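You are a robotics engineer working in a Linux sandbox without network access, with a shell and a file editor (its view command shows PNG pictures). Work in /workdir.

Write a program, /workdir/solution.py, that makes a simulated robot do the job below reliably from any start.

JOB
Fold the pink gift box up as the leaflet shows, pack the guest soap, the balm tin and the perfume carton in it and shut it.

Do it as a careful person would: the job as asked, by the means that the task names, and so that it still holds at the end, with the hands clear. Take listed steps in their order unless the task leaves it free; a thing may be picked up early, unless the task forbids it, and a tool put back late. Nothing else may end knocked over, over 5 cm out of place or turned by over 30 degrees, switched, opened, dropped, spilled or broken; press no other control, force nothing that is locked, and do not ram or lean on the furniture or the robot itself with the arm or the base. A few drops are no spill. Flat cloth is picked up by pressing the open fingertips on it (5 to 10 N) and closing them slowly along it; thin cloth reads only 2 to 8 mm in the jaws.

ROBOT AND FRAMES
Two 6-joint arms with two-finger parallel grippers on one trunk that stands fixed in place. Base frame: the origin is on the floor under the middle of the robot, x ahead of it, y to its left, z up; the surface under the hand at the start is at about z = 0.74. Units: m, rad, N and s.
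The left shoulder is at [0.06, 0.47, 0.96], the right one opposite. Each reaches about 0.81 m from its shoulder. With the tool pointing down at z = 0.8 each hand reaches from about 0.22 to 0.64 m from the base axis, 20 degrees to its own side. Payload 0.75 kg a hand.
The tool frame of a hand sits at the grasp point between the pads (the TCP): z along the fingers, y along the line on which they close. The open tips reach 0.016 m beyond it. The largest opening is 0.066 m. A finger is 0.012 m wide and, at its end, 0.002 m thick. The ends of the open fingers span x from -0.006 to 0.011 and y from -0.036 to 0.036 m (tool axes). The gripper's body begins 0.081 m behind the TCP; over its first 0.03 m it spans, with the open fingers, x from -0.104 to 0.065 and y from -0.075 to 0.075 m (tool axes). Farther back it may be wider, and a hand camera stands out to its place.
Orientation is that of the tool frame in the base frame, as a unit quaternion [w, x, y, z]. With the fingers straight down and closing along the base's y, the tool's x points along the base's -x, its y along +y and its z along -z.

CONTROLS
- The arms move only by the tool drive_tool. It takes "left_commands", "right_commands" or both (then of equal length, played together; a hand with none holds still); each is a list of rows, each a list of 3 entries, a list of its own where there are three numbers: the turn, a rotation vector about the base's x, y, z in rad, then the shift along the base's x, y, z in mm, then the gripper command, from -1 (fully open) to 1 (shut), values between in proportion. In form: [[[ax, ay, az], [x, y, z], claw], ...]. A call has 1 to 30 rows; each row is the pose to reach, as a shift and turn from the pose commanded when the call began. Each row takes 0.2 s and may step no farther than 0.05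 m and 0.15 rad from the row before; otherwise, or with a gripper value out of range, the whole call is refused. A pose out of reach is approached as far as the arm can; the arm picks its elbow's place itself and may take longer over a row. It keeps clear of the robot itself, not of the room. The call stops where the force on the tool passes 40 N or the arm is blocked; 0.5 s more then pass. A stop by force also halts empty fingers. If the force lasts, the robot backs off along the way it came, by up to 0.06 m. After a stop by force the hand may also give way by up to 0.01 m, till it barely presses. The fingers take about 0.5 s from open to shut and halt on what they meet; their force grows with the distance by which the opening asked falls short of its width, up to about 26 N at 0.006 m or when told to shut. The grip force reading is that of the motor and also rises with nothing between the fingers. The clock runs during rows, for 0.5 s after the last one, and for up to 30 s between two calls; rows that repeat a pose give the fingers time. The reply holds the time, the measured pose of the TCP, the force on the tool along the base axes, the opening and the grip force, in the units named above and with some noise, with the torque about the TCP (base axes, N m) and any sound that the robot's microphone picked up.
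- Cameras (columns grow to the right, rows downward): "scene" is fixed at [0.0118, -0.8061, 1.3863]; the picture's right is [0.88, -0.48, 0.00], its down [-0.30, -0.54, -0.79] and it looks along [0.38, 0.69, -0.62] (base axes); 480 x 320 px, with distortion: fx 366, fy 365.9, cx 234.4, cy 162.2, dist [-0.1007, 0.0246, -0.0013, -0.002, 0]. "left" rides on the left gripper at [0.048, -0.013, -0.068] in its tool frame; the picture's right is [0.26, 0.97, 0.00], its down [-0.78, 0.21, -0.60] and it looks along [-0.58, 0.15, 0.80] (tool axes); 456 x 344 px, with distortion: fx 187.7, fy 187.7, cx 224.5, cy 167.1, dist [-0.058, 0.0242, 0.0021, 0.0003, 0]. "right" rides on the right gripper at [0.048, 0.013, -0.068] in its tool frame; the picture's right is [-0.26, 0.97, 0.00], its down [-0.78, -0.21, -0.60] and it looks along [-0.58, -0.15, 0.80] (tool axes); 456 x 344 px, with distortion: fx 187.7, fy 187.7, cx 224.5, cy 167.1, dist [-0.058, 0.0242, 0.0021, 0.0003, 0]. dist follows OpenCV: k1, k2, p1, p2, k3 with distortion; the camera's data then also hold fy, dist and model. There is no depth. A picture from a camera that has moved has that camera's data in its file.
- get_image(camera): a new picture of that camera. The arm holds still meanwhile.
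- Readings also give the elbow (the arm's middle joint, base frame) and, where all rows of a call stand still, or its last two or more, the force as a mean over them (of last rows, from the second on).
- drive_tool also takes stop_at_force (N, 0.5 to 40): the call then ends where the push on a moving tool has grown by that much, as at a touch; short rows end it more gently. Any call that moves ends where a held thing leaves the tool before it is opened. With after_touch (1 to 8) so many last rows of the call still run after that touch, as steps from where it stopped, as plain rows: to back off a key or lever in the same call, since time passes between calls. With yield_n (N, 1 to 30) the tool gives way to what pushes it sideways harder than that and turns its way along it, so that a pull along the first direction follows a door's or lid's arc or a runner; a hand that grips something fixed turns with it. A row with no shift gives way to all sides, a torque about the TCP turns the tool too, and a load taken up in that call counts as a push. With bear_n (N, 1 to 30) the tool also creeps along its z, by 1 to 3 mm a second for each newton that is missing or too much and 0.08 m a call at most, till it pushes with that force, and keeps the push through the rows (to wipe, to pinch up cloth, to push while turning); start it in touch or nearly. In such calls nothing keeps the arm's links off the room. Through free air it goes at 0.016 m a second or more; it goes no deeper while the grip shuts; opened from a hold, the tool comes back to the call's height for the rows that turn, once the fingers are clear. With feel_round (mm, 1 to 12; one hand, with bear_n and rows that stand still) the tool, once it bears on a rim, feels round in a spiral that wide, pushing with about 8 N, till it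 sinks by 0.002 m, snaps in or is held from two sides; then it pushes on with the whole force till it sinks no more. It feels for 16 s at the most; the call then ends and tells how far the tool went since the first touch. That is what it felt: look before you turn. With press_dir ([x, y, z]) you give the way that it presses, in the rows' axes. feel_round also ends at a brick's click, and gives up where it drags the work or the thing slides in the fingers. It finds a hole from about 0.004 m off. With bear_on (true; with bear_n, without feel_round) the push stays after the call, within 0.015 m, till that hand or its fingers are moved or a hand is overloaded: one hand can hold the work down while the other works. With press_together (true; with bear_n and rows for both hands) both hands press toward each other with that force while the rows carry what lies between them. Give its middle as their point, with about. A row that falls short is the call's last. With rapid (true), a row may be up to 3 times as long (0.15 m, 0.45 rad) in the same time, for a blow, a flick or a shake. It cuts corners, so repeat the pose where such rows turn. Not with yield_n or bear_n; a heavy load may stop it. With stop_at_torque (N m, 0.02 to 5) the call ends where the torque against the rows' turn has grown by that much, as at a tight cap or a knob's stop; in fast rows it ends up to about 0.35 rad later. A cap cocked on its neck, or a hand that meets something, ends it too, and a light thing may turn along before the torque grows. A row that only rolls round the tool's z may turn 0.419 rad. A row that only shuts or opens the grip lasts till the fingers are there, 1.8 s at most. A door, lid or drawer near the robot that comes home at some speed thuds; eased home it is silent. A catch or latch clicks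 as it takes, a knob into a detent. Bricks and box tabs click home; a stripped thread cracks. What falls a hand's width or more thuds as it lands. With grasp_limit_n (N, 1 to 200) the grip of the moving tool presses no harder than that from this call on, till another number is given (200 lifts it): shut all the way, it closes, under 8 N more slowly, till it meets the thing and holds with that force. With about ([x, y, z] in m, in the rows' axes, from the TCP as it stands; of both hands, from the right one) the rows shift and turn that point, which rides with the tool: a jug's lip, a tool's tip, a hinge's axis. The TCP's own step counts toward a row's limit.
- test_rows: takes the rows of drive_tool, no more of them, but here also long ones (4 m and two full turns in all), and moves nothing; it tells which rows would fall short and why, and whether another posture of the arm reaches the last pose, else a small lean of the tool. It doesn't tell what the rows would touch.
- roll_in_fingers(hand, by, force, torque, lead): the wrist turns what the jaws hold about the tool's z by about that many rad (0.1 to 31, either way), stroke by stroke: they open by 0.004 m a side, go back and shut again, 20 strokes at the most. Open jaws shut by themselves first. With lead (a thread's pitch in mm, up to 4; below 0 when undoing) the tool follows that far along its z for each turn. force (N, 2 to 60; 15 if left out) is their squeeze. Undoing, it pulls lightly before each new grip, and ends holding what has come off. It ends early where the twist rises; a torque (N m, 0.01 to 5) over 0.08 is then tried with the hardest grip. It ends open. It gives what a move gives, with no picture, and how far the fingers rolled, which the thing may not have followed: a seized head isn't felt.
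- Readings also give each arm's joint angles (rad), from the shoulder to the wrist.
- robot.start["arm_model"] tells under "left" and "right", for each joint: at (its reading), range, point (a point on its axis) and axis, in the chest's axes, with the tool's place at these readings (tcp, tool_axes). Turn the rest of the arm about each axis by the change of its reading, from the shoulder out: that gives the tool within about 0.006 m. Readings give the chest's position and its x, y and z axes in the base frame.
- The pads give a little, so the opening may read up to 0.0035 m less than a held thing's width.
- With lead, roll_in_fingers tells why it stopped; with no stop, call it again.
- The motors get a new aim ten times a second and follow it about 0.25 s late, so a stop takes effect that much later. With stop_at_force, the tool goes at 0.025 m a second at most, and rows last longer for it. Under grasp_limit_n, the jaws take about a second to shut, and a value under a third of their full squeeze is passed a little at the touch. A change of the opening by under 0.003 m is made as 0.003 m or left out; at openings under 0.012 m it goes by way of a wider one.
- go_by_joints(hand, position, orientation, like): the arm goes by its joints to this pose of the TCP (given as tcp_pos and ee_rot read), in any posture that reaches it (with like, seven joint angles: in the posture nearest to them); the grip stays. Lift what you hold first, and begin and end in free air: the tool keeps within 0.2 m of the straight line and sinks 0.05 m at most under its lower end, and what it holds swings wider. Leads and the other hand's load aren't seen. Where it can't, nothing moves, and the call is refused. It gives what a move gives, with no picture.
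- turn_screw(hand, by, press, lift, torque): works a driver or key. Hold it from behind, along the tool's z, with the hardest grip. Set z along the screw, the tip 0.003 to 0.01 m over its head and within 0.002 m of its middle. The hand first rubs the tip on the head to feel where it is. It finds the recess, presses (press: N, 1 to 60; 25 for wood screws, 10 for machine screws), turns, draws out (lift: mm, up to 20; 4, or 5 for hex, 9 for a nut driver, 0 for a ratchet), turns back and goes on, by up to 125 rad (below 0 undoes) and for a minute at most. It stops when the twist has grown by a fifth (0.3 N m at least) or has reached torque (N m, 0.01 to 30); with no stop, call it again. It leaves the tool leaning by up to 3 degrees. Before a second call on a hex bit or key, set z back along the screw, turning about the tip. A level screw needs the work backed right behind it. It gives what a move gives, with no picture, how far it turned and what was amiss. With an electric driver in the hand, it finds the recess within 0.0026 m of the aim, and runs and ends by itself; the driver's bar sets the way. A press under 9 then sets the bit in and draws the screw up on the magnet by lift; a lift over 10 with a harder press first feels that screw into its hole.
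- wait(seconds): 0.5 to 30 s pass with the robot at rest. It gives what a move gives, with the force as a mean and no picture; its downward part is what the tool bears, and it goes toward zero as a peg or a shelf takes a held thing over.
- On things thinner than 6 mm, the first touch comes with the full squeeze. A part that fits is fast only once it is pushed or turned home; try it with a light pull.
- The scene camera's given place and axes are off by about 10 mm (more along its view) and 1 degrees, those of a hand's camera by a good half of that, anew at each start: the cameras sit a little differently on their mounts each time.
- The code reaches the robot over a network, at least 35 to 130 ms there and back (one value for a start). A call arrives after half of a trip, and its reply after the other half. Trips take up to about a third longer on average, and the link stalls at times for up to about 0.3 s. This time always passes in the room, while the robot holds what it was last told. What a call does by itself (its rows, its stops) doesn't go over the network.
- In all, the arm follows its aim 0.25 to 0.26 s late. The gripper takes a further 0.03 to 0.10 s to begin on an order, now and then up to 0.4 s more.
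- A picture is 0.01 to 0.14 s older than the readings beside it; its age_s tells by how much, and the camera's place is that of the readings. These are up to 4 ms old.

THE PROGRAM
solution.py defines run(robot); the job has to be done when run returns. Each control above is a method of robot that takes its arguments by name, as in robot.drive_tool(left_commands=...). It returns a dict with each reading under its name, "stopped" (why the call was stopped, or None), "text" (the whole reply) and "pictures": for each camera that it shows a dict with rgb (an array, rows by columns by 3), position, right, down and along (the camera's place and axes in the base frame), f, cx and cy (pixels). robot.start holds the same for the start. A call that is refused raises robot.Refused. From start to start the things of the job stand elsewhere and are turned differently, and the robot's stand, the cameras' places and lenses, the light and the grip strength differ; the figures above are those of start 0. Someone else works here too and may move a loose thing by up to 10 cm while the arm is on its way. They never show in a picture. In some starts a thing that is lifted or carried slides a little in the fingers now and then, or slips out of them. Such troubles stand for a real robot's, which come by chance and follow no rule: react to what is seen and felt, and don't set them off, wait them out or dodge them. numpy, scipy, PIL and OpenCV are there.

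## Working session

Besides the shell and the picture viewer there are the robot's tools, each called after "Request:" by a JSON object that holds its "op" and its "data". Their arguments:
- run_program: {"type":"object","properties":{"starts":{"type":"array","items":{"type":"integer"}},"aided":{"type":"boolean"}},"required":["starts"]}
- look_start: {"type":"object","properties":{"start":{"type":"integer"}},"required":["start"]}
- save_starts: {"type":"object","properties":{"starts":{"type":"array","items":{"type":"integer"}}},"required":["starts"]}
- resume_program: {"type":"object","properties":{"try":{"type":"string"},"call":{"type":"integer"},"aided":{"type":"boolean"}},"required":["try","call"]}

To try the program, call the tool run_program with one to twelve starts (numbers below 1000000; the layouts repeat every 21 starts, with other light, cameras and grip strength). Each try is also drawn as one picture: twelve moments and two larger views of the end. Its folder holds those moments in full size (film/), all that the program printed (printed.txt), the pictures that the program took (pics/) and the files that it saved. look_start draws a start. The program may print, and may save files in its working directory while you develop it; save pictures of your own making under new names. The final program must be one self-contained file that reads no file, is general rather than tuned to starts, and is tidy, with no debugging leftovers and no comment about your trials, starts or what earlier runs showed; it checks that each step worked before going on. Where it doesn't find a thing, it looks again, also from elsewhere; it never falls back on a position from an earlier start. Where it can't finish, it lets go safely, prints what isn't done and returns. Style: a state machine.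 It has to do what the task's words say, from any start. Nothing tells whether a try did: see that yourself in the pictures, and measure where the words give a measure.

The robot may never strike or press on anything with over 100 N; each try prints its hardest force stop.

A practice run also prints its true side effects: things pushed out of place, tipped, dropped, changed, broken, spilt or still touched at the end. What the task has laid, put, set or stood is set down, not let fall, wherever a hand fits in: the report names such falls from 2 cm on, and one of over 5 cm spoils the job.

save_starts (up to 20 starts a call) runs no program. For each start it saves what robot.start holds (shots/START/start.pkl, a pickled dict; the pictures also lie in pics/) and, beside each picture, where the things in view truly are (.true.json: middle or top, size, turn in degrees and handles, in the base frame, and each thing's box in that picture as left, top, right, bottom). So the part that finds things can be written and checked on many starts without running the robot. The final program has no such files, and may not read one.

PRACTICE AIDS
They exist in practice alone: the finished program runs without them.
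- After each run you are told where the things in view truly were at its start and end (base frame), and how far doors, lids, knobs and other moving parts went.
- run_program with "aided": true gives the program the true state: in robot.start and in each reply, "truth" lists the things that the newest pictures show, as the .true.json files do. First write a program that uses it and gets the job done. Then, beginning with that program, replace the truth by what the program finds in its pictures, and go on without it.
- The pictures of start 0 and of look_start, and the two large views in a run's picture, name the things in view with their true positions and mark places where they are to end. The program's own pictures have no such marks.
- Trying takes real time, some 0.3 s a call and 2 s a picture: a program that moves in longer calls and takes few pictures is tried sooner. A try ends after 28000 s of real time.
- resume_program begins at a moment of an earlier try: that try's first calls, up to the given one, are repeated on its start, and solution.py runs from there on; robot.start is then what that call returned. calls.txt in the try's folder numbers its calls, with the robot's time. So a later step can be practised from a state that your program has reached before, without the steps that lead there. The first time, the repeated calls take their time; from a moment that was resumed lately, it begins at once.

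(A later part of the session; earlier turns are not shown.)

```bash
cd /workdir && cat src/00_head.py src/10_arm.py src/20_model.py
```

```text
"""Fold a flat gift box, pack three gifts in it and shut it, with two arms.

Lengths are in mm, forces in N and angles in degrees, except joint angles (rad).
The world frame is the robot's base frame raised to the table top. The box frame has
its origin under the middle of the box's floor, x along the long side and y toward the lid.
"""
from collections import Counter, namedtuple
from itertools import product

import cv2
import numpy as np
from numpy.linalg import norm
from scipy.ndimage import map_coordinates
from scipy.spatial import ConvexHull, cKDTree
from scipy.spatial.transform import Rotation


class Trouble(Exception):
    """A step went wrong; it can be tried again after a new look."""


class GiveUp(Exception):
    """The job can't be finished."""


# ---------------------------------------------------------------- geometry

def V(*values):
    return np.array(values, float)


ZERO, UP = V(0, 0, 0), V(0, 0, 1)
TABLE = V(0, 0, 740)


def cs(degrees):
    return np.cos(np.radians(degrees)), np.sin(np.radians(degrees))


def wrap(degrees, period=360):
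    return (degrees + period / 2) % period - period / 2


def unit(v):
    return v / (norm(v, axis=-1, keepdims=True) + 1e-9)


def about(axis, radians):
    """Rotation matrices about the x (0), y (1) or z (2) axis."""
    i, j = (axis + 1) % 3, (axis + 2) % 3
    R = np.zeros(np.shape(radians) + (3, 3))
    R[..., axis, axis] = 1
    R[..., i, i] = R[..., j, j] = np.cos(radians)
    R[..., j, i] = np.sin(radians)
    R[..., i, j] = -R[..., j, i]
    return R


def Ry(degrees):
    return about(1, np.radians(degrees))


def Rz(degrees):
    return about(2, np.radians(degrees))


def rot(vector):
    return cv2.Rodrigues(np.asarray(vector, float))[0]


def rotvec(R):
    return Rotation.from_matrix(R).as_rotvec()


def aim(azimuth, tilt, roll=0):
    """Tool axes with the fingers tilted from straight down toward an azimuth."""
    return Rz(azimuth) @ Ry(180 - tilt) @ Rz(roll)


def placed(points, place):
    """Points of a thing in the world when it stands at (x, y, yaw); place may be many."""
    place = np.asarray(place, float)
    return points @ Rz(-place[..., 2]) + (place * V(1, 1, 0))[..., None, :]


class Pose(namedtuple("Pose", "p R width force", defaults=(0, ZERO))):
    """A hand's position, axes, opening and the force that its fingertips exert."""

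    def at(self, place):
        """This pose, given in the frame of a thing, when the thing stands at (x, y, yaw)."""
        place = np.asarray(place, float)
        R = Rz(place[..., 2])
        return Pose(R @ self.p + place * V(1, 1, 0), R @ self.R, self.width, R @ self.force)

    def raised(self, height):
        return self._replace(p=self.p + height * UP)

    def opened(self, width):
        return self._replace(width=width)

    def pushing(self, x=0, y=0, z=0):
        return self._replace(force=V(x, y, z))


# ---------------------------------------------------------------- arms

UPPER_ARM, FOREARM, HAND = 305.9, 300.0, 199.7
ELBOW_CRANK = V(0, 0.196, -0.196, 0, 0, 0)
JOINT_RANGE = V((-3.0, -1.6, 0.1, -3.0, 0.12, -3.0), (3.0, 1.39, 2.85, 3.0, 2.18, 3.0))
STIFFNESS = V(50, 280, 280, 60, 120, 25) * 1000        # N mm per rad
# How far each joint must be commanded past its aim when it moves down or up.
LAG = V((-3, -33, -16, -4, -5, -4), (3, -4.5, 0, 4, 4, 4)) / 1000
FULL_OPEN, JAW_STEP, TIP = 66, 3.1, 16.5

Row = namedtuple("Row", "joints width force")
Order = namedtuple("Order", "joints width row")


class Arm:
    """Kinematics, calibration and commanded state of one arm."""

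    def __init__(self, name, start):
        self.name = name
        self.side = side = 1 if name == "right" else -1
        self.shoulder = V(60, -470 * side, 960) - TABLE
        self.sign = V(side, 1, 1, side, 1, side)
        self.offset = np.zeros(6)               # true joint angles less their readings
        self.mount_error = np.zeros(6)          # the camera's turn and shift on the hand
        w, x, y, z = start[name + "_ee_rot"]
        R = Rotation.from_quat([x, y, z, w]).as_matrix()
        eye, axes = camera_pose(start["pictures"][name])
        self.mount = R.T @ (eye + TABLE - 1000 * V(*start[name + "_tcp_pos"])), R.T @ axes
        self.read(start)
        self.jaws = self.width
        self.restart(self.joints)

    def read(self, reply):
        if self.name + "_width" in reply:
            angles = np.delete(reply[self.name + "_joint angles"], 2)
            self.joints = angles * self.sign + ELBOW_CRANK
            self.width = 1000 * reply[self.name + "_width"]

    def restart(self, joints):
        self.row = Row(joints, self.jaws, ZERO)
        self.sent, self.lag = joints, np.zeros(6)

    def chain(self, q):
        """Elbow, wrist, tool position, tool axes and joint axes at the angles q."""
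        q = np.moveaxis(q, -1, 0)
        upper = about(2, q[0]) @ about(1, q[1])
        fore = upper @ about(1, q[2]) @ about(2, q[3])
        R = fore @ about(1, q[4]) @ about(2, q[5])
        elbow = self.shoulder + UPPER_ARM * upper[..., 2]
        wrist = elbow + FOREARM * fore[..., 2]
        axes = UP, upper[..., 1], upper[..., 1], fore[..., 2], fore[..., 1], R[..., 2]
        return elbow, wrist, wrist + HAND * R[..., 2], R, axes

    def nominal(self, joints):
        return self.chain(joints)[2:4]

    def pose(self):
        """Where the hand truly is."""
        return Pose(*self.nominal(self.joints + self.offset), self.width)

    def goal(self):
        """Where the hand was last told to be, without the force."""
        return Pose(*self.nominal(self.row.joints + self.offset), self.row.width)

    def eye_in_hand(self, error):
        return self.mount[0] + error[3:], rot(np.radians(error[:3])) @ self.mount[1]

    def eye(self, joints):
        """True place and axes of the hand's camera at these readings."""
        p, R = self.nominal(joints + self.offset)
        eye, axes = self.eye_in_hand(self.mount_error)
        return p + R @ eye, R @ axes

    def solve(self, p, R):
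        """Readings at which the tool truly has this pose, and their room (rad) to the limits."""
        x, y, z = np.moveaxis(p - HAND * R[..., 2] - self.shoulder, -1, 0)
        c = (x * x + y * y + z * z - UPPER_ARM ** 2 - FOREARM ** 2) / (2 * UPPER_ARM * FOREARM)
        waist, elbow = np.arctan2(y, x), np.arccos(np.clip(c, -1, 1))
        shoulder = np.arctan2(np.hypot(x, y), z) - np.arctan2(
            FOREARM * np.sin(elbow), UPPER_ARM + FOREARM * np.cos(elbow))
        M = about(1, -shoulder - elbow) @ about(2, -waist) @ R
        q = np.stack([waist, shoulder, elbow, np.arctan2(M[..., 1, 2], M[..., 0, 2]),
                      np.arccos(np.clip(M[..., 2, 2], -1, 1)),
                      np.arctan2(M[..., 2, 1], -M[..., 2, 0])], -1) - self.offset
        room = np.minimum(q - JOINT_RANGE[0], JOINT_RANGE[1] - q).min(-1)
        return q, np.minimum(room, 0.99 - c)

    def loaded(self, row):
        """The joint aims at which the soft joints exert the row's force."""
        elbow, wrist, p, R, axes = self.chain(row.joints + self.offset)
        pivots = V(self.shoulder, self.shoulder, elbow, wrist, wrist, wrist)
        return row.joints + np.cross(axes, p + TIP * R[:, 2] - pivots) @ row.force / STIFFNESS

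    def pace(self, way, step):
        """How many rows each leg of a way takes."""
        way = [self.goal()._replace(force=self.row.force), *way]
        return [1 + int(max(norm(b.p - a.p) / step, norm(b.force - a.force) / 4,
                            norm(rotvec(b.R @ a.R.T)) / 0.1,
                            np.abs(self.solve(b.p, b.R)[0] - self.solve(a.p, a.R)[0]).max() / 0.2))
                for a, b in zip(way, way[1:])]

    def rows(self, way, counts):
        """Rows that take the tool in straight lines through the poses."""
        rows, start = [self.row], self.goal()
        for pose, count in zip(way, counts):
            last, end = rows[-1], self.solve(pose.p, pose.R)[0]
            for t in np.arange(1, count + 1) / count:
                R = self.nominal(last.joints + (end - last.joints) * t + self.offset)[1]
                joints, room = self.solve(start.p + (pose.p - start.p) * t, R)
                if room < 0:
                    raise Trouble(f"the {self.name} hand can't reach {pose.p.round()}")
                rows.append(Row(joints, last.width + (pose.width - last.width) * t,
                                last.force + (pose.force - last.force) * t))
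            start = pose
        return rows[1:]

    def orders(self, rows):
        """What to send so that the arm follows the rows in spite of its friction.

        The jaws are quicker than the arm, so their orders come a row late; they
        also make no step that is smaller than JAW_STEP.
        """
        orders, width, before = [], self.jaws, self.row
        for row in rows:
            target = self.loaded(row)
            change = target - self.loaded(before)
            self.lag = np.where(change > 3e-4, LAG[1], np.where(change < -3e-4, LAG[0], self.lag))
            rest = abs(before.width - rows[-1].width)
            if len(orders) == len(rows) - 1:
                width = row.width
            elif abs(before.width - width) > JAW_STEP and not 1e-6 < rest < JAW_STEP:
                width = before.width
            orders.append(Order(target + self.lag, width, row))
            before = row
        return orders

    def shift(self, start, end):
        """Turn and shift of the tool between two sets of commanded angles."""
        (p0, R0), (p1, R1) = self.nominal(start), self.nominal(end)
        return rotvec(R1 @ R0.T), p1 - p0


class Rig:
    """Moves the arms to true poses and takes pictures."""

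    def __init__(self, robot):
        self.robot = robot
        self.right, self.left = self.arms = Arm("right", robot.start), Arm("left", robot.start)

    def call(self, tool, **arguments):
        try:
            reply = getattr(self.robot, tool)(**arguments)
        except self.robot.Refused as refusal:
            raise Trouble(f"{tool} was refused: {refusal}") from None
        for arm in self.arms:
            arm.read(reply)
        return reply

    def picture(self, arm=None):
        name = arm.name if arm else "scene"
        return View(self.call("get_image", camera=name)["pictures"][name], arm)

    def command(self, arm, joints):
        """Set the arm's commanded pose outright."""
        p, R = arm.nominal(joints)
        x, y, z, w = Rotation.from_matrix(R).as_quat().tolist()
        self.call("go_by_joints", hand=arm.name, position=((p + TABLE) / 1000).tolist(),
                  orientation=[w, x, y, z],
                  like=np.insert((joints - ELBOW_CRANK) * arm.sign, 2, 0).tolist())
        arm.sent = joints

    def jump(self, arm, pose):
        self.command(arm, arm.solve(pose.p, pose.R)[0])
        arm.restart(arm.sent)

    def move(self, ways, step=25, abreast=False, carrying=False, **options):
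        """Take each arm of ways through its poses, by step mm a row; abreast, pose by pose."""
        paces = {arm: arm.pace(way, step) for arm, way in ways.items()}
        rows = {arm: arm.rows(way, np.max([*paces.values()], 0) if abreast else paces[arm])
                for arm, way in ways.items()}
        count = max(map(len, rows.values()))
        orders = {arm: arm.orders(r + r[-1:] * (count - len(r))) for arm, r in rows.items()}
        queue, last = [], {arm: arm.sent for arm in ways}
        for i in range(count):
            shifts = [arm.shift(last[arm], orders[arm][i].joints) for arm in ways]
            parts = 1 + int(max(max(norm(turn) / 0.14, norm(way) / 46) for turn, way in shifts))
            for t in np.arange(1, parts + 1) / parts:
                queue.append({arm: o[i]._replace(joints=last[arm] + (o[i].joints - last[arm]) * t)
                              for arm, o in orders.items()})
            last = {arm: orders[arm][i].joints for arm in ways}
        while queue:
            del queue[:self.send(queue[:30], carrying, options)]

    def send(self, queue, carrying, options):
        """Play up to 30 rows; tell how many of them were played."""
        arms = list(queue[0])
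        commands = {
            arm.name + "_commands": [
                [v.tolist() for v in arm.shift(arm.sent, orders[arm].joints)]
                + [float(np.clip(1 - 2 * orders[arm].width / FULL_OPEN, -1, 1))]
                for orders in queue]
            for arm in arms}
        reply = self.call("drive_tool", **commands, **options)
        stop = reply["stopped"] or next((key for key in reply if "out of reach" in key), "")
        slipped = "held thing" in stop
        played = len(queue)
        if stop:
            played = min(played, next((int(w) for w in stop.split() if w.isdigit()), played)) or 1
        for arm in arms:
            arm.sent, arm.jaws, arm.row = queue[played - 1][arm]
            if slipped:
                self.command(arm, arm.sent)
        if stop and not slipped:
            for arm in self.arms if "force" in stop else arms:
                arm.restart(arm.joints)
        if stop and (carrying or not slipped):
            raise Trouble(stop)
        return played


# ---------------------------------------------------------------- the things

CARD = 3.0
SIDE_X, WALL_Y, WALL, EAR_Y = 86.5, 56.5, 41.3, 53.3
TOP_Y, INNER_Y, INNER = -97.8, -104.5, 38.0
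LID_Y, FLAP_Y, FLAP = 97.5, 200.7, 32.3
WING_X, WING = 82.3, 32.7

# A panel's corners in the flat blank run anticlockwise; its crease joins the last to the first.
Panel = namedtuple("Panel", "name parent corners")


def cut_panels():
    def whole(half):
        return half + [(-x, y) for x, y in half[::-1]]

    panels = [
        ("floor", None, whole([(SIDE_X, -WALL_Y), (SIDE_X, WALL_Y)])),
        ("front", "floor", whole([(-86.7, -WALL_Y), (-86.7, TOP_Y)])),
        ("top", "front", whole([(-82.5, TOP_Y), (-82.5, INNER_Y)])),
        ("inner", "top", whole([(-82.3, INNER_Y), (-82, -142.5), (-65, -142.5), (-63, -145.5),
                                (-32, -145.5), (-30, -142.5)])),
        ("back", "floor", whole([(86.6, WALL_Y), (86.6, LID_Y)])),
        ("lid", "back", whole([(WING_X, LID_Y), (WING_X, FLAP_Y)])),
        ("flap", "lid", whole([(77.2, FLAP_Y), (65.5, 233)]))]
    paired = [
        ("side", "floor", [(SIDE_X, -EAR_Y), (127.8, -EAR_Y), (127.8, EAR_Y), (SIDE_X, EAR_Y)]),
        ("front ear", "side", [(90, -EAR_Y), (90, -105.4), (115.8, -105.4), (125.8, -84.7),
                               (125.8, -EAR_Y)]),
        ("back ear", "side", [(125.8, EAR_Y), (125.8, 82.5), (115.6, 102.4), (90, 102.4),
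                              (90, EAR_Y)]),
        ("wing", "lid", [(WING_X, 103.3), (95.4, 109.7), (106.4, 123.6), (115, 140.4),
                         (115, 181.4), (WING_X, 193.9)])]
    for (name, parent, corners), end in product(paired, (1, -1)):
        panels.append(((name, end), (parent, end) if parent == "side" else parent,
                       [(end * x, y) for x, y in corners[::end]]))
    return [Panel(name, parent, V(*[(x, y, CARD / 2) for x, y in corners]))
            for name, parent, corners in panels]


def edge_samples(spacing=4.0):
    """Points along the panels' edges: their panel, flat position and edge direction."""
    samples = []
    for index, panel in enumerate(PANELS):
        for a, b in zip(panel.corners, np.roll(panel.corners, -1, 0)):
            count = int((norm(b - a) - 2) / spacing)
            samples += [(index, a + (b - a) * (k + 0.75) / (count + 0.5), unit(b - a))
                        for k in range(count)]
    return [np.array(column) for column in zip(*samples)]


PANELS = cut_panels()
PANEL_INDEX = {panel.name: index for index, panel in enumerate(PANELS)}
EDGE_PANEL, EDGE_POINT, EDGE_ALONG = edge_samples()


class Box:
    """The box's place (x, y, yaw) and the angle of each crease, by its panel's name."""

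    def __init__(self, values):
        self.values = np.zeros(len(PANELS) + 2)
        self.values[:len(values)] = values

    def __getitem__(self, name):
        return self.values[PANEL_INDEX[name] + 2]

    def __setitem__(self, name, angle):
        self.values[PANEL_INDEX[name] + 2] = angle

    @property
    def place(self):
        return self.values[:3]

    def moved(self, place):
        return Box(np.r_[place, self.values[3:]])

    def frames(self):
        """For each panel the turn and shift that take it from the flat blank into the world."""
        turns, shifts = [Rz(self.values[2])], [V(*self.values[:2], 0)]
        for panel, angle in zip(PANELS[1:], np.radians(self.values[3:])):
            parent, pivot = PANEL_INDEX[panel.parent], panel.corners[0]
            turns.append(turns[parent] @ rot(np.sign(pivot - panel.corners[-1]) * angle))
            shifts.append(shifts[parent] + (turns[parent] - turns[-1]) @ pivot)
        return np.array(turns), np.array(shifts)

    def polygons(self):
        return [panel.corners @ R.T + t for panel, R, t in zip(PANELS, *self.frames())]

    def edges(self):
        """The edge samples in the world, and their panels' axes."""
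        turns, shifts = self.frames()
        turns = turns[EDGE_PANEL]
        return np.einsum("nij,nj->ni", turns, EDGE_POINT) + shifts[EDGE_PANEL], turns


Gift = namedtuple("Gift", "name width length height")
SOAP = Gift("guest soap", 42, 66, 19)
CARTON = Gift("perfume carton", 34, 78, 20)
TIN = Gift("balm tin", 44, 44, 19)
GIFTS = SOAP, CARTON, TIN


def gift_corners(gift):
    """The rim of a gift's underside and top in its own frame."""
    if gift is TIN:
        rim = np.transpose(cs(np.arange(0, 360, 20)))
    else:
        rim = V((-1, -1), (1, -1), (1, 1), (-1, 1))
    return V(*[(x * gift.width / 2, y * gift.length / 2, z)
               for z in (0, gift.height) for x, y in rim])


# The leaflet's board: its foot lies on its own y axis and it leans back toward its x.
LEAFLET = V((0, 210, 0), (0, -210, 0), (134, -210, 265), (134, 210, 265))
# The edge of the platform that carries the arms.
PLATFORM_X, PLATFORM_Z = 177, 93
```

```bash
cd /workdir && cat src/30_vision.py src/40_plan.py
```

```text
# ---------------------------------------------------------------- seeing

# The table top as a grid of cells.
CELL = 4
GROUND = np.stack(np.meshgrid(np.arange(100., 900, CELL), np.arange(-760., 760, CELL), 0,
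                              indexing="ij"), -1)[:, :, 0]


def camera_pose(picture):
    u, _, vt = np.linalg.svd(V(picture["right"], picture["down"], picture["along"]).T)
    return 1000 * V(*picture["position"]) - TABLE, u @ vt


def grown(mask, size):
    """The mask widened by size pixels, or narrowed if size is negative."""
    disc = cv2.getStructuringElement(cv2.MORPH_ELLIPSE, (2 * abs(size) + 1,) * 2)
    return (cv2.dilate if size > 0 else cv2.erode)(mask.astype(np.uint8), disc) > 0


def filled(mask):
    """The mask without its holes and its thin lines."""
    solid = np.uint8(grown(grown(mask, -1), 1))
    cv2.drawContours(solid, cv2.findContours(solid, cv2.RETR_EXTERNAL, cv2.CHAIN_APPROX_SIMPLE)[0], -1, 1, -1)
    return solid > 0


class View:
    """An undistorted picture, its camera and its pixels sorted by colour."""

    def __init__(self, picture, arm=None):
        self.arm = arm
        if arm:
            self.joints, self.width = arm.joints, arm.width
        self.eye, self.axes = arm.eye(arm.joints) if arm else camera_pose(picture)
        self.focus = V(picture["f"], picture.get("fy", picture["f"]))
        self.centre = V(picture["cx"], picture["cy"])
        lens = np.c_[np.r_[np.diag(self.focus), [[0, 0]]], np.r_[self.centre, 1]]
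        rgb = cv2.undistort(np.float32(picture["rgb"]), lens, V(*picture.get("dist", [0] * 5)))
        self.shape = rgb.shape[:2]

        # Colours count relative to the blue table's, which cancels the camera's cast.
        r, g, b = cv2.split(np.log(cv2.GaussianBlur(rgb, (0, 0), 0.8) + 4))
        bluish = (b - r > 0.07) & (g > 3.8)
        red, blue, light = r - g, b - g, g
        cast = [np.median(c[bluish]) if bluish.sum() > 1500 else usual
                for c, usual in ((red, -0.12), (blue, 0.12), (light, 4.8))]
        red, blue, light = red - cast[0], blue - cast[1], light - cast[2]
        self.table = (red - blue < np.minimum(0.15, 0.22 + 0.15 * light)) & (red < 0.13) & (light > -1.1)
        self.pink = ((red > 0.27 - 0.15 * np.minimum(light, 0)) & (light > -0.8)
                     & (red + 2 * blue > 0.06) & (red - 2 * blue > 0.36))
        self.pale = ~self.table & ~self.pink & (light > -0.1)
        self.gifts = {SOAP: (blue < -0.17) & (red + 0.2 * blue < 0.095) & (light > -0.5),
                      TIN: (blue < -0.3) & (red > 0.17) & (light > -1),
                      CARTON: (red > 0.4) & (red - 2 * blue < 0.36) & (light < 0)}
        cream = filled(self.pale | self.gifts[SOAP] | self.gifts[TIN])
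        self.blobs = {SOAP: cream, TIN: cream, CARTON: filled(grown(grown(self.gifts[CARTON], 2), -2))}
        sharp = cv2.GaussianBlur(rgb, (0, 0), 0.6)
        self.grey = sharp.mean(2)
        self.redness = sharp[..., 0] - np.exp(cast[0]) * sharp[..., 1]

    def pixels(self, points, error=np.zeros(6)):
        """Where the points show, with the camera turned and shifted by error."""
        return self.project((points - self.eye - error[3:]) @ rot(np.radians(error[:3])) @ self.axes)

    def project(self, points):
        return points[..., :2] / np.maximum(points[..., 2:], 5) * self.focus + self.centre

    def hit(self, pixels, height):
        """Where the rays through the pixels come down to a height."""
        rays = ((pixels - self.centre) / self.focus) @ self.axes[:, :2].T + self.axes[:, 2]
        return self.eye + rays * (height - self.eye[2]) / np.minimum(rays[..., 2:], -1e-3)

    def correct(self, error):
        self.eye, self.axes = self.eye + error[3:], rot(np.radians(error[:3])) @ self.axes

    def cover(self, solids, zoom=1, error=np.zeros(6)):
        """The pixels that convex solids, given by their corners, cover."""
        mask = np.zeros(np.multiply(self.shape, zoom), np.uint8)
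        corners = np.int32(16 * ((self.pixels(np.vstack(solids), error) + 0.5) * zoom - 0.5))
        for part in np.split(corners, np.cumsum([len(solid) for solid in solids[:-1]], dtype=int)):
            cv2.fillConvexPoly(mask, cv2.convexHull(part), 1, shift=4)
        return mask.view(bool)

    def support(self, solids, good, bad):
        """How many more good pixels than bad ones the solids cover."""
        mask = self.cover(solids)
        return np.count_nonzero(mask & good) - np.count_nonzero(mask & bad)

    def from_above(self, image, height=0):
        """An image's values on the grid of the table, for things of that height."""
        at = np.float32(self.pixels(GROUND + height * UP))
        return cv2.remap(np.float32(image), at, None, cv2.INTER_LINEAR)


def sample(image, pixels, order=1):
    return map_coordinates(image, [pixels[..., 1], pixels[..., 0]], order=order)


def across(project, points, along, outward):
    """The pixels of edge points and the unit vectors there that lead out across the edge."""
    pixels = project(points)
    normals = unit(project(points + 0.1 * along) - pixels)[:, ::-1] * V(1, -1)
    side = np.sum(normals * (project(points + 0.1 * outward) - pixels), 1, keepdims=True)
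    return pixels, np.where(side < 0, -normals, normals)


def find_edges(image, inside, outside, pixels, normals, reach):
    """Where along each normal the image falls from an inside pixel to an outside one."""
    steps = np.arange(-reach - 3, reach + 3.1, 0.5)
    line = pixels[:, None] + steps[:, None] * normals[:, None]
    values = sample(image, line)
    fall = values[:, 4:-6] - values[:, 6:-4]
    before, here, after = fall[:, :-2], fall[:, 1:-1], fall[:, 2:]
    merit = (here * (here >= before) * (here > after) / (1 + (steps[6:-6] / reach) ** 2)
             * sample(inside, line[:, 2:-10], 0) * sample(outside, line[:, 12:], 0))
    best = np.arange(len(line)), merit.argmax(1)
    found = merit[best] > 2
    shift = steps[6:-6][best[1]] + (0.25 * (before - after) / (before + after - 2 * here - 1e-6))[best]
    return found, (pixels + shift[:, None] * normals)[found], normals[found]


def climb(score, x, steps, halvings=3):
    """Raise score(x) by trying steps along each coordinate, ever shorter ones."""
    best, moves = score(x), np.diag(np.asarray(steps, float))
    for _ in range(halvings):
        before = -np.inf
        while best > before:
            before = best
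            for move in np.r_[moves, -moves]:
                value = score(x + move)
                if value > best:
                    best, x = value, x + move
        moves = moves / 2
    return best, x


def refine(errors, x, prior, spread, scale, noise):
    """One robust Gauss-Newton step; values with no spread stay as they are."""
    free = spread > 0
    e = errors(x)
    J = np.transpose([(errors(x + 1e-3 * d) - e) / 1e-3 for d in np.diag(spread)[free]])
    away, step = (x - prior)[free] / spread[free], np.zeros(free.sum())
    for _ in range(6):
        weighted = J.T / (1 + ((e + J @ step) / scale) ** 2) / noise ** 2
        step = -np.linalg.solve(weighted @ J + np.eye(len(step)), weighted @ e + away)
    return x + step @ np.diag(spread)[free]


def outline_marks(view, box, error, reach):
    """Match the model's outline with the edges between card and table in a view."""
    points, turns = box.edges()
    along, face = np.einsum("nij,nj->ni", turns, EDGE_ALONG), turns[..., 2]
    pixels, normals = across(lambda p: view.pixels(p, error), points, along, np.cross(along, face))
    free = ~sample(view.cover(box.polygons(), 3, error), (pixels + normals + 0.5) * 3 - 0.5, 0)
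    # The outline runs along the outer face of upright card and along the top of level card.
    outer = np.sign(np.sum((view.pixels(points + face, error) - pixels) * normals, 1))
    depth = CARD / 2 * outer * (1 - face[:, 2] ** 2) + 1.1 * face[:, 2] * np.abs(face[:, 2])
    pixels = view.pixels(points + depth[:, None] * face, error)
    found, pixels, normals = find_edges(view.redness, view.pink, view.table,
                                        pixels[free], normals[free], reach)
    index = np.flatnonzero(free)[found]
    return index, depth[index, None], pixels, normals


def fit_outline(views, box, spread, camera_spread, reaches):
    """Fit the box and the cameras to the outline: the box, the cameras' errors, the matches."""
    size = len(box.values)
    x = prior = np.r_[box.values, np.zeros(6 * len(views))]
    spread = np.r_[spread, np.tile(np.repeat(camera_spread, 3), len(views))]

    def errors(x):
        points, turns = Box(x[:size]).edges()
        return np.concatenate([
            np.sum((view.pixels(points[i] + depth * turns[i, :, 2], error) - pixels) * normals, 1)
            for view, error, (i, depth, pixels, normals) in zip(views, x[size:].reshape(-1, 6), marks)])

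    for reach in reaches:
        marks = [outline_marks(view, Box(x[:size]), error, reach)
                 for view, error in zip(views, x[size:].reshape(-1, 6))]
        x = refine(errors, x, prior, spread, reach / 3, reach * 0.7)
    return Box(x[:size]), x[size:].reshape(-1, 6), np.count_nonzero(np.abs(errors(x)) < 1)


def find_blank(views):
    """The flat blank's rough place, from its shape alone."""
    votes = sum(view.from_above(1.0 * view.pink - view.table - view.pale) for view in views)
    best = -np.inf, None
    for yaw in range(-180, 180, 6):
        shape = np.zeros((129, 129), np.float32)
        for corners in Box((0, 0, yaw)).polygons():
            cv2.fillPoly(shape, [np.int32(corners[:, 1::-1] / CELL + 64.5)], 1)
        match = cv2.filter2D(votes, -1, shape, borderType=cv2.BORDER_CONSTANT)
        if match.max() > best[0]:
            best = match.max(), GROUND.reshape(-1, 3)[match.argmax()] + V(0, 0, yaw)
    return Box(best[1])


def locate_camera(view, blank):
    """Put the view's camera where the flat blank shows it to be; tell if that worked."""
    seen = climb(lambda place: view.support(Box(place).polygons(), view.pink, view.table),
                 blank.place, (24, 24, 6))[1]
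    turn = Rz(blank.place[2] - seen[2])
    view.eye = turn @ (view.eye - seen * V(1, 1, 0)) + blank.place * V(1, 1, 0)
    view.axes = turn @ view.axes
    _, errors, matches = fit_outline([view], blank, 0 * blank.values, (4, 20) if view.arm else (1, 15),
                                     (18, 12, 8, 5, 3, 2, 2))
    view.correct(errors[0])
    return matches > 90 and misfit([view], blank) < 0.02


def misfit(views, box):
    """The share of the model's pixels in which the views contradict it."""
    wrong = right = 0
    for view in views:
        mask = view.cover(box.polygons())
        labels = cv2.connectedComponents(np.uint8(grown(view.pink, -1)))[1]
        card = np.isin(labels, labels[mask]) & (labels > 0)
        wrong += np.count_nonzero(grown(mask, -2) & view.table | card & ~grown(mask, 2))
        right += np.count_nonzero(mask & view.pink)
    return (wrong + 10) / (right + 10)


def measure_box(views, box, unsure, search=False):
    """Fit the box to the views; of the creases, only the unsure ones may have changed much."""
    def score(values):
        polygons = Box(values).polygons()
        return sum(view.support(polygons, view.pink, view.table) for view in views)

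    def slide(values, shifts):
        place = max((values[:3] + shift for shift in shifts), key=lambda p: score(np.r_[p, values[3:]]))
        return np.r_[climb(lambda p: score(np.r_[p, values[3:]]), place, (12, 12, 4))[1], values[3:]]

    far = product(range(-120, 121, 30), range(-120, 121, 30), range(-45, 46, 15))
    values = slide(box.values, far if search else [ZERO])
    spread = np.r_[30, 30, 10, np.full(len(PANELS) - 1, 2.0)]
    for index in (PANEL_INDEX[name] + 2 for name in unsure):
        tries = np.tile(values, (17, 1))
        tries[1:, index] = np.arange(0, 121, 8)
        values = max(tries, key=lambda v: score(v) - 2 * abs(v[index] - box.values[index]))
        spread[index] = 15
    return fit_outline(views, Box(slide(values, [ZERO])), spread, (0.15, 0.7), (8, 5, 3, 2, 2))[0]


def finger_edges(arm, width):
    """Points on the fingers' outline in the tool frame, with the way along and out."""
    edges = []
    for s, (back, front, tip, slope, flare) in ((arm.side, (-2.37, 7.44, 17.25, 0.102, 0.249)),
                                                (-arm.side, (-2.48, 7.29, 17.75, 0.203, 0.199))):
        corner, outer = V(back, s * width / 2, tip), V(front, s * (width / 2 + 2), tip)
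        for start, along, outward, distances in (
                (corner, V(-slope, 0, -1), V(-1, 0, 0), np.arange(2, 40, 3)),
                (corner, V(1, 0, 0), UP, np.linspace(2, 8, 6)),
                (outer, V(0.27, s * flare, -1), V(1, s, 0), np.arange(4, 32, 2.5))):
            edges += [(start + d * along, along, outward) for d in distances]
    return np.array(edges).transpose(1, 0, 2)


def finger_errors(arm, views, reach):
    """Find the fingers' outline; gives a function that tells how far a camera mount misses it."""
    def project(points, error=arm.mount_error):
        eye, axes = arm.eye_in_hand(error)
        return views[0].project((points - eye) @ axes)

    marks = []
    for view in views:
        points, along, outward = finger_edges(arm, view.width)
        behind = view.table | view.pink | view.pale
        dark = view.grey < 0.6 * np.median(view.grey[behind])
        found, pixels, normals = find_edges(-view.grey, dark, behind & ~dark,
                                            *across(project, points, along, outward), reach)
        marks.append((points[found], pixels, normals))
    points, pixels, normals = map(np.vstack, zip(*marks))
    return lambda error: np.sum((project(points, error) - pixels) * normals, 1)


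OFFSET_SPREAD = np.radians([0.9, 0.7, 0.7, 2.5, 2, 2.5])
MOUNT_SPREAD = V(0.6, 0.6, 0.6, 4, 4, 4)


def fit_mount(arm, views):
    """Find how the camera sits on the hand from where the fingers show."""
    for reach in (24, 16, 10, 6, 4, 3):
        arm.mount_error = refine(finger_errors(arm, views, reach), arm.mount_error, 0,
                                 MOUNT_SPREAD, reach / 3, reach)


def calibrate(arms, sightings, blank):
    """Fit the joints' offsets and the cameras' mounts to where the cameras were found.

    sightings holds a list for each place that the blank has had, the present one last:
    the views with their cameras' poses in the box frame. Gives the blank and the typical miss.
    """
    fingers = [finger_errors(arm, [view for group in sightings for view, _, _ in group
                                   if view.arm is arm][-6:], 3) for arm in arms]

    def misses(x):
        for arm, values in zip(arms, x[:24].reshape(2, 12)):
            arm.offset, arm.mount_error = values[:6], values[6:]
        out = []
        for group, place in zip(sightings, x[24:].reshape(-1, 3)):
            for view, eye, axes in group:
                p, R = view.arm.eye(view.joints)
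                ahead = placed(V(eye + 130 * axes[:, 2]), place)[0] - p - 130 * R[:, 2]
                out.append(np.r_[3 * np.degrees(rotvec(Rz(place[2]) @ axes @ R.T)), ahead])
        return np.ravel(out)

    def errors(x):
        return np.concatenate([misses(x)] + [f(arm.mount_error) for f, arm in zip(fingers, arms)])

    def place_from(view, eye, axes):
        p, R = view.arm.eye(view.joints)
        turn = R @ axes.T
        return V(*(p - turn @ eye)[:2], np.degrees(np.arctan2(turn[1, 0], turn[0, 0])))

    places = np.ravel([place_from(*group[0]) for group in sightings])
    x = np.r_[np.ravel([(arm.offset, arm.mount_error) for arm in arms]), places]
    spread = np.r_[np.tile(np.r_[OFFSET_SPREAD, MOUNT_SPREAD], 2), [200] * len(places)]
    for scale in (30, 10, 4, 2, 2):
        x = refine(errors, x, np.r_[np.zeros(24), places], spread, scale, 1)
    return Box(x[-3:]), np.percentile(np.abs(misses(x)), 80)


def find_leaflet(views, blank, room):
    """The leaflet's place, from the part of the table that it hides; None if there is none."""
    classes = []
    for view in views:
        spots = view.hit(np.dstack(np.indices(view.shape)[::-1]), 0)
        printed = view.pale | view.pink & ~view.cover(blank.polygons())
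        classes.append((view, printed & (room.on_table(spots) > 0)))

    def score(place):
        return sum(view.support([placed(LEAFLET, place)], printed, view.table)
                   for view, printed in classes)

    guesses = np.array(list(product(range(480, 800, 60), range(-400, 401, 100), (-35, 0, 35))))
    support, place = climb(score, max(guesses, key=score), (32, 32, 12), 5)
    return place if support > 3000 else None


def find_table(views):
    """The outline of the table top as far as it has been seen: rows (a, b, c) of a x + b y + c < 0."""
    seen = np.zeros(GROUND.shape[:2], bool)
    for view in views:
        steep = norm(GROUND - view.eye, axis=2) < 2.6 * view.eye[2]
        seen |= steep & grown(view.from_above(grown(view.table, -1)) > 0.5, -4)
    return ConvexHull(GROUND[grown(seen, 4)][:, :2]).equations


def fit_gift(views, gift, place):
    """Fit a gift's outline near a place: how well it fits (up to 1) and its place."""
    classes = [(view, view.blobs[gift], ~view.blobs[gift] & (view.table | view.pink))
               for view in views]
    corners = gift_corners(gift)

    def score(place):
        return sum(view.support([placed(corners, place)], good, bad) for view, good, bad in classes)

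    starts = [place + V(0, 0, turn) for turn in ((0,) if gift is TIN else (0, 45, 90, 135))]
    support, place = max((climb(score, start, (8, 8, 12), 5) for start in starts), key=lambda f: f[0])
    area = sum(np.count_nonzero(view.cover([placed(corners, place)])) for view in views)
    return support / (area + 20), place


def find_gift(views, gift, room):
    """The place of the blob on the table that is most like the gift, or None."""
    best = 0.35, None
    for view in views:
        count, labels, stats, middles = cv2.connectedComponentsWithStats(np.uint8(view.blobs[gift]))
        own = np.bincount(labels[view.gifts[gift]], minlength=count)
        for area, share, middle in zip(stats[1:, 4], own[1:], middles[1:]):
            if area < 60 or share < (0.15 if gift is TIN else 0.45) * area:
                continue
            place = view.hit(middle, gift.height / 2)
            size = np.count_nonzero(view.cover([placed(gift_corners(gift), place)]))
            if room.free(place) > 0 and 0.5 * size < area < 1.6 * size:
                quality, place = fit_gift([view], gift, place)
                mask = view.cover([placed(gift_corners(gift), place)])
                around = (view.table | view.pink)[grown(mask, 4) & ~grown(mask, 2)]
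                quality -= (1 - around.mean()) / 2 + norm(place[:2] - view.eye[:2]) / 4000
                if quality > best[0]:
                    best = quality, place
    return best[1]


# ---------------------------------------------------------------- room to work

# Balls (x, y, z, radius in the tool frame) that hold the rail, body, cameras and open fingers.
HAND_BALLS = V(*[(0, y, -80, 28) for y in (-48, -24, 0, 24, 48)],
               (-5, 0, -115, 38), (0, 0, -160, 35), (0, 0, -200, 42),
               (-88, 0, -110, 32), (-50, 0, -118, 15), (50, 13, -72, 15), (50, -13, -72, 15),
               (7, 30, -42, 19), (7, -30, -42, 19), (3, 0, 0, 15))


def hand_balls(pose):
    return HAND_BALLS[:, :3] @ np.swapaxes(pose.R, -1, -2) + pose.p[..., None, :]


def beyond(*gaps):
    """The distance from a solid, given the distances beyond its faces; below 0 inside."""
    return norm(np.maximum(gaps, 0), axis=0) + np.minimum(np.max(gaps, 0), 0)


def off_platform(points):
    return beyond(points[..., 0] - PLATFORM_X, points[..., 2] - PLATFORM_Z)


def viewpoint(arm, target, distance, tilt=35, spin=0, lean=0, ahead=0):
    """The pose in which the camera sees the target between the fingertips, or ahead of them."""
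    R = aim(90 * arm.side, tilt, (90 + spin) * arm.side) @ Ry(lean)
    eye = arm.mount[0]
    return Pose(target - R @ (eye + distance * Ry(-ahead) @ unit(TIP * UP - eye)), R, FULL_OPEN)


class Room:
    """The table's outline and the leaflet's place."""

    def __init__(self, table=None, leaflet=None):
        self.table, self.leaflet = table, leaflet

    def on_table(self, points):
        """How far inside the table's edge the points lie."""
        return -(points[..., :2] @ self.table[:, :2].T + self.table[:, 2]).max(-1)

    def off_leaflet(self, points):
        if self.leaflet is None:
            return np.full(points.shape[:-1], np.inf)
        x, y, z = np.moveaxis((points - self.leaflet * V(1, 1, 0)) @ Rz(self.leaflet[2]), -1, 0)
        depth, half, height = LEAFLET[3]
        return beyond((z * depth - x * height) / np.hypot(depth, height), np.abs(y) - half, z - height)

    def free(self, points):
        """How far the spots under the points are from the table's edge and the leaflet."""
        return np.minimum(self.on_table(points), self.off_leaflet(points * V(1, 1, 0)))

    def margin(self, arm, pose):
        """The room (mm) that a hand has in a pose; a joint near its limit counts as little room."""
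        joints, room = arm.solve(pose.p, pose.R)
        balls = hand_balls(pose)
        gaps = np.minimum(off_platform(balls), self.off_leaflet(balls)) - HAND_BALLS[:, 3]
        return np.minimum(gaps.min(-1), np.minimum(200 * room + 8, 130 * (joints[..., 4] - 0.15)))
```

```bash
cd /workdir && cat src/45_poses.py src/47_stages.py
```

```text
# ---------------------------------------------------------------- hand poses in the box frame

LEADING, TRAILING = 1, -1


def touch(arm, point, azimuth, tilt, width=0, force=ZERO, finger=0, roll=90, lean=0):
    """The pose that has a fingertip (or the middle between the two) at a point."""
    R = aim(azimuth, tilt, roll * arm.side) @ Ry(lean)
    tip = V(2.5 - 5 * np.sign(lean), arm.side * finger * (width / 2 + 1), TIP)
    return Pose(V(*point) - R @ tip, R, width, V(*force))


class Leaf(namedtuple("Leaf", "name hinge azimuth depth hold hold_tilt width lean")):
    """A panel that lies flat: the hand comes along the azimuth, over its edge to its hinge,
    while the other hand's fingertips pin the card down at the spot hold."""

    def point(self, out, up):
        return V(*self.hinge, up) - out * V(*cs(self.azimuth), 0)

    def pin(self, arm):
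        return touch(arm, (*self.hold, 4), self.azimuth + 180, self.hold_tilt)

    def lever(self, arm, inset, tilt, width):
        """The leading tip stands inside the hinge, the trailing one beyond the edge."""
        return touch(arm, self.point(-inset, 3), self.azimuth, tilt, width, ZERO, LEADING,
                     lean=self.lean)

    def wedge(self, arm, out, up, push_in=0, push_up=0, tilt=42):
        force = V(*cs(self.azimuth), 0) * push_in + push_up * UP
        return touch(arm, self.point(out, up), self.azimuth, tilt, self.width, force, TRAILING,
                     lean=0.6 * self.lean)

    def under(self, arm, angle, radius, force, tilt):
        """The trailing tip pushes on the underside of the panel, raised by an angle."""
        c, s = cs(angle)
        return self.wedge(arm, radius * c + 2 * s, 1.5 + radius * s - 2 * c, force * s, force * c, tilt)


def side_leaf(end):
    return Leaf(("side", end), (SIDE_X * end, 0), 90 + 90 * end, WALL, (-42 * end, 0), 36, 60, 0)


def wing_leaf(end, lean=0):
    return Leaf(("wing", end), (WING_X * end, 152), 90 + 90 * end, WING, (-24 * end, 116), 38, 40, lean)


INNER_LEAF = Leaf("inner", (0, INNER_Y), 90, INNER, None, None, 50, 0)
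TOP_LEAF = Leaf("top", (0, TOP_Y), 90, 44.7, (0, -70), 44, 50, 0)
FLAP_LEAF = Leaf("flap", (0, FLAP_Y), -90, FLAP, (0, 120), 40, 40, 0)


def side_point(end, angle, up, y):
    """A point on a side wall that stands at an angle."""
    c, s = cs(angle)
    return V(end * (SIDE_X + up * c), y, 1.5 + up * s)


def side_grip(arm, end, angle):
    return touch(arm, side_point(end, angle, 22, 20), 90 + 90 * end, 6 if angle < 80 else 2)


def ear_grip(arm, end, way, angle, side_angle=80):
    """The fingers pinch the front (way -1) or back (way 1) ear, turned in by an angle."""
    (c, s), (side_c, side_s) = cs(angle), cs(side_angle)
    point = side_point(end, side_angle, 22, way * (EAR_Y + 41 * c))
    return touch(arm, point + 41 * s * V(-end * side_s, 0, side_c), 90 + 90 * end,
                 min(90 - side_angle, 12), roll=arm.side * end * way * (90 - angle))


def brace(arm, end, width, height=4, force=0):
    """One tip stands on the floor of the box; the other finger draws a side wall upright."""
    R = Ry(-6 * end) @ aim(-90, 27)
    tip = V(5, -np.sign(R[0, 1]) * end * (width / 2 + 1), TIP)
    return Pose(V(44 * end, 14, height) - R @ tip, R, width, -force * UP)


def nip(arm, angle, width=0, up=32, force=0, bend=76):
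    """The fingers pinch the standing inner wall while the front wall is raised by an angle."""
    (c, s), (c2, s2) = cs(angle), cs(angle + bend)
    point = -40, -WALL_Y - WALL * c - up * c2, 1.5 + WALL * s + up * s2
    return touch(arm, point, 90, 90 - 0.8 * angle - bend, width, force * V(0, s, c))


def before_front(arm, y, z, tilt=50):
    return touch(arm, (0, y, z), 90, tilt, 64, ZERO, TRAILING)


def front_push(arm, angle, force):
    c, s = cs(angle)
    pose = before_front(arm, -WALL_Y - 29 * c - 2.5 * s, 1.5 + 29 * s - 2.5 * c,
                        np.interp(angle, (20, 80), (50, 58)))
    return pose.pushing(0, force * s, force * c)


def span(arm, trailing, leading):
    """The pose that has the two tips at two points that lie along the box's y."""
    _, y, z = leading - trailing
    tilt = max(np.degrees(np.arctan2(z, arm.side * y)), 0)
    return touch(arm, trailing, 90 * arm.side, tilt, np.hypot(y, z) - 2, ZERO, TRAILING)


def front_roll(arm, dip, height, gap=0, out=24):
    """One tip holds the front wall up; the other lies on the inner wall, which dips by an angle."""
    (c, s), (top_c, top_s) = cs(dip), cs(min(dip, 0))
    return span(arm, V(0, -59, height), V(0, -WALL_Y + 6.7 * top_c + out * c + (2 + gap) * s,
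                                          42.8 - 6.7 * top_s - out * s + (2 + gap) * c))


def front_grip(arm, tip=0):
    """The fingers pinch the finished front wall, with the box tipped forward by an angle."""
    c, s = cs(tip)
    return touch(arm, (0, -58 + 5 * c - 24 * s, 5 * s + 24 * c), 90, 3 + tip)


def lid_point(back, lid, out, off=2.5):
    """A point off the lid's outer face, and the direction into that face."""
    (c, s), (c2, s2) = cs(back), cs(back + lid)
    normal = V(0, -s2, c2)
    return V(0, WALL_Y + 41 * c + out * c2, 1.5 + 41 * s + out * s2) - off * normal, normal


def behind_lid(arm, y, z):
    return touch(arm, (0, y, z), -90, 50)


def lid_push(arm, back, lid, out, tilt, width=0, force=0):
    point, (_, y, z) = lid_point(back, lid, out)
    return touch(arm, point, -90, tilt, width, force * V(0, y, max(z, 0)), LEADING)


def straddle(arm, lid, x=0, out=56):
    """One tip holds the back wall up; the other lies on the lid."""
    return span(arm, V(x, 59.5, np.interp(lid, (65, 90), (32, 20))),
                lid_point(90, lid, out)[0] + V(x, 0, 0))


def rim_hold(arm, y=-41, z=48):
    """The flat of the fingers lies on top of the front wall."""
    return touch(arm, (0, y, z), 90, 68, 30, roll=0)


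def before_flap(arm, y, z):
    return touch(arm, (0, y, z), 90, 60)


def flap_push(arm, lid, flap, force=0, off=2.5):
    c, s = cs(90 + lid + flap)
    normal = V(0, -s, c)
    point = lid_point(90, lid, FLAP_Y - LID_Y, 0)[0] + 19 * V(0, c, s) - off * normal
    return before_flap(arm, *point[1:]).pushing(*force * normal)


# Where each gift is to lie in the box, turned as the hand needs it.
BERTH = {SOAP: V(-47, 3, 0), TIN: V(3, 3, 50), CARTON: V(49, 3, 0)}


def gift_grip(arm, lean=15, cant=0):
    """A grip across a gift's width, in its own frame, leaning about the jaws' line or canted."""
    R = aim(90 * arm.side, lean) @ about(0, np.radians(cant))
    return Pose((8 + 0.2 * abs(cant)) * UP - R @ V(2.5, 0, TIP - 3), R)


# ---------------------------------------------------------------- where the work is done

# The hands work on what faces them, so the box is turned between the stages of the job.
Stage = namedtuple("Stage", "box poses lean")


def facing(arm, yaw):
    """Which end of the box (the sign of its x) points toward an arm."""
    return arm.side if wrap(yaw) < 0 else -arm.side


def leaf_poses(arm, other, leaf):
    return [(arm, leaf.lever(arm, 14, -23, 56)), (arm, leaf.lever(arm, 6, 3, 56).raised(60)),
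            (arm, leaf.wedge(arm, leaf.depth + 10, 0)), (other, leaf.pin(other)),
            (arm, leaf.wedge(arm, -0.6 * leaf.depth, 15, tilt=25))]


def end_poses(arms, yaw, lean):
    """The telling poses for the sides and ears or, given a lean of the hands, for the wings."""
    poses = []
    for arm, other in (arms, arms[::-1]):
        end = facing(arm, yaw)
        poses += leaf_poses(arm, other, side_leaf(end) if lean is None else wing_leaf(end, lean))
        if lean is None:
            poses += [(arm, ear_grip(arm, end, way, angle)) for way in (1, -1) for angle in (0, 160)]
        if end < 0:
            poses.append((arm, side_grip(arm, end, 70 if lean is None else 88)))
    return poses


def front_poses(right, left):
    return leaf_poses(right, left, TOP_LEAF) + [
        (right, nip(right, 38)), (right, before_front(right, -135, 10)),
        (right, front_roll(right, -22, 30, 10, 20)), (left, side_grip(left, -1, 70)),
        (left, brace(left, 1, 60, 75)), (left, brace(left, -1, 60))]


def lid_poses(right, left):
    return leaf_poses(left, right, FLAP_LEAF) + [
        (right, front_grip(right).raised(50)), (right, rim_hold(right, -80, 53)),
        (right, before_flap(right, -95, 80)), (left, behind_lid(left, 235, 12)),
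        (left, straddle(left, 90)), (left, side_grip(left, -1, 88))] + [
        (arm, gift_grip(arm).at(BERTH[gift]).raised(55))
        for arm, gift in ((left, SOAP), (left, TIN), (right, CARTON))]


def plan_stage(room, box, choices):
    """The best place for the box among the choices (yaw, poses, lean, handicap)."""
    corners = np.vstack(box.moved(ZERO).polygons())
    best = -np.inf, None
    for yaw, poses, lean, handicap in choices:
        places = V(*product(range(260, 500, 10), range(-120, 121, 15), range(yaw - 28, yaw + 29, 7)))
        feet = np.vstack([corners[:4]] + [pose.p for _, pose in poses if pose.p[2] < 45])
        margins = [room.margin(arm, pose.at(places)) for arm, pose in poses]
        margins += [room.off_leaflet(placed(corners, places)).min(1),
                    room.on_table(placed(feet, places)).min(1) + 10,
                    off_platform(placed(corners, places)).min(1) + 35]
        score = (np.minimum(np.min(margins, 0), 30) - 0.15 * np.abs(places[:, 2] - yaw) - handicap
                 - 0.01 * norm(places[:, :2] - box.place[:2], axis=1))
        if score.max() > best[0]:
            best = score.max(), Stage(box.moved(places[score.argmax()]), poses, lean)
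    if best[0] < -15:
        raise GiveUp("there is no room to work on the box")
    return best[1]


def plan_stages(room, arms, blank):
    """Where the box is to lie for its sides, its front, its wings and its lid."""
    sides = plan_stage(room, blank, [
        (yaw, end_poses(arms, yaw, None), 0, 0.2 * abs(wrap(yaw - blank.place[2])) - 15)
        for yaw in (-90, 90)])
    box = Box(sides.box.values)
    for name in product(("side", "front ear", "back ear"), (1, -1)):
        box[name] = 70
    front = plan_stage(room, box, [(0, front_poses(*arms), 0, 0)])
    box = Box(front.box.values)
    for name in ("front", "top", "inner"):
        box[name] = 90
    wings = plan_stage(room, box, [(yaw, end_poses(arms, yaw, lean), lean, handicap)
                                   for yaw, lean, handicap in ((-90, -12, 0), (-90, -25, 3), (90, 0, 6))])
    return [sides, front, wings, plan_stage(room, box, [(0, lid_poses(*arms), 0, 0)])]


def route(room, box, goal):
    """Places that lead the box to a goal and keep it off the leaflet and on the table."""
    change = np.r_[goal[:2] - box.place[:2], wrap(goal[2] - box.place[2])]
    count = 2 + int(max(norm(change[:2]) / 20, abs(change[2]) / 8))
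    points, floor = box.moved(ZERO).edges()[0][::5], PANELS[0].corners
    detours = V(*product(range(-60, 61, 10), range(-60, 61, 10), [0]))
    places = []
    for t in np.arange(1, count) / count:
        tries = box.place + change * t + detours
        gap = np.minimum(room.off_leaflet(placed(points, tries)).min(1),
                         room.on_table(placed(floor, tries)).min(1) + 25)
        places.append(tries[np.argmax(2 * np.minimum(gap, min(25, 100 * t)) - norm(detours, axis=1))])
    return places + [box.place + change]


def swept(room, box, stage):
    """Points that the box and the low parts of the hands cover on the way to a stage and in it."""
    points = placed(box.moved(ZERO).edges()[0][::3], [box.place] + route(room, box, stage.box.place))
    balls = np.array([hand_balls(pose.at(stage.box.place)) for _, pose in stage.poses])
    rims = balls[:, :, None] + HAND_BALLS[:, 3, None, None] * Rz(np.arange(0, 360, 45))[..., 0]
    low = rims[balls[..., 2] - HAND_BALLS[:, 3] < 28]
    return np.vstack([points.reshape(-1, 3), low.reshape(-1, 3)])[:, :2]


def turned_alike(gift, place):
    """The places that look the same as this one."""
    return place + np.outer(np.arange(0, 360, 15 if gift is TIN else 180), UP)


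def gift_room(keep_out, gift, places):
    """How far a gift at each of the places is from the points in the tree keep_out."""
    spine = V(*[(0, y * (gift.length - gift.width) / 2, 0) for y in (-1, 0, 1)])
    return keep_out.query(placed(spine, places)[..., :2])[0].min(-1) - 0.65 * gift.width


def choose_grip(room, arm, gift, place):
    """The least slanted grip that has room: its merit, the grip, the place that it refers to."""
    places, choices = turned_alike(gift, place), []
    for lean, cant in product((15, 0, -15, 30, -30), (0, 8, -8, 16, -16)):
        pose = gift_grip(arm, lean, cant).at(places)
        margin = np.minimum(room.margin(arm, pose), room.margin(arm, pose.raised(70)))
        merit = (np.minimum(margin, 22) - 0.5 * abs(cant) - 0.1 * abs(lean - 15)
                 - np.abs(arm.solve(pose.p, pose.R)[0][:, 5]))
        choices.append((merit.max(), gift_grip(arm, lean, cant), places[merit.argmax()]))
    return max(choices, key=lambda choice: choice[0])


def choose_spot(room, keep_out, arm, grip, gift, place, others):
    """A place nearby where the gift is out of the way and easy to pick up again."""
    spots = V(*product(range(240, 680, 20), range(-560, 561, 20), range(0, 360, 45)))
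    gaps = [gift_room(keep_out, gift, spots), room.free(placed(gift_corners(gift), spots)).min(1)]
    gaps += [room.margin(arm, pose.at(spots).raised(height))
             for pose in (grip, gift_grip(arm)) for height in (0, 130)]
    gaps += [norm(spots[:, :2] - other[:2], axis=1) - 60 for other in others]
    pose = grip.at(spots)
    merit = (np.minimum(np.min(gaps, 0), 45) - 0.03 * norm(spots[:, :2] - place[:2], axis=1)
             - 2 * np.abs(arm.solve(pose.p, pose.R)[0][:, 5]))
    return spots[merit.argmax()]
```

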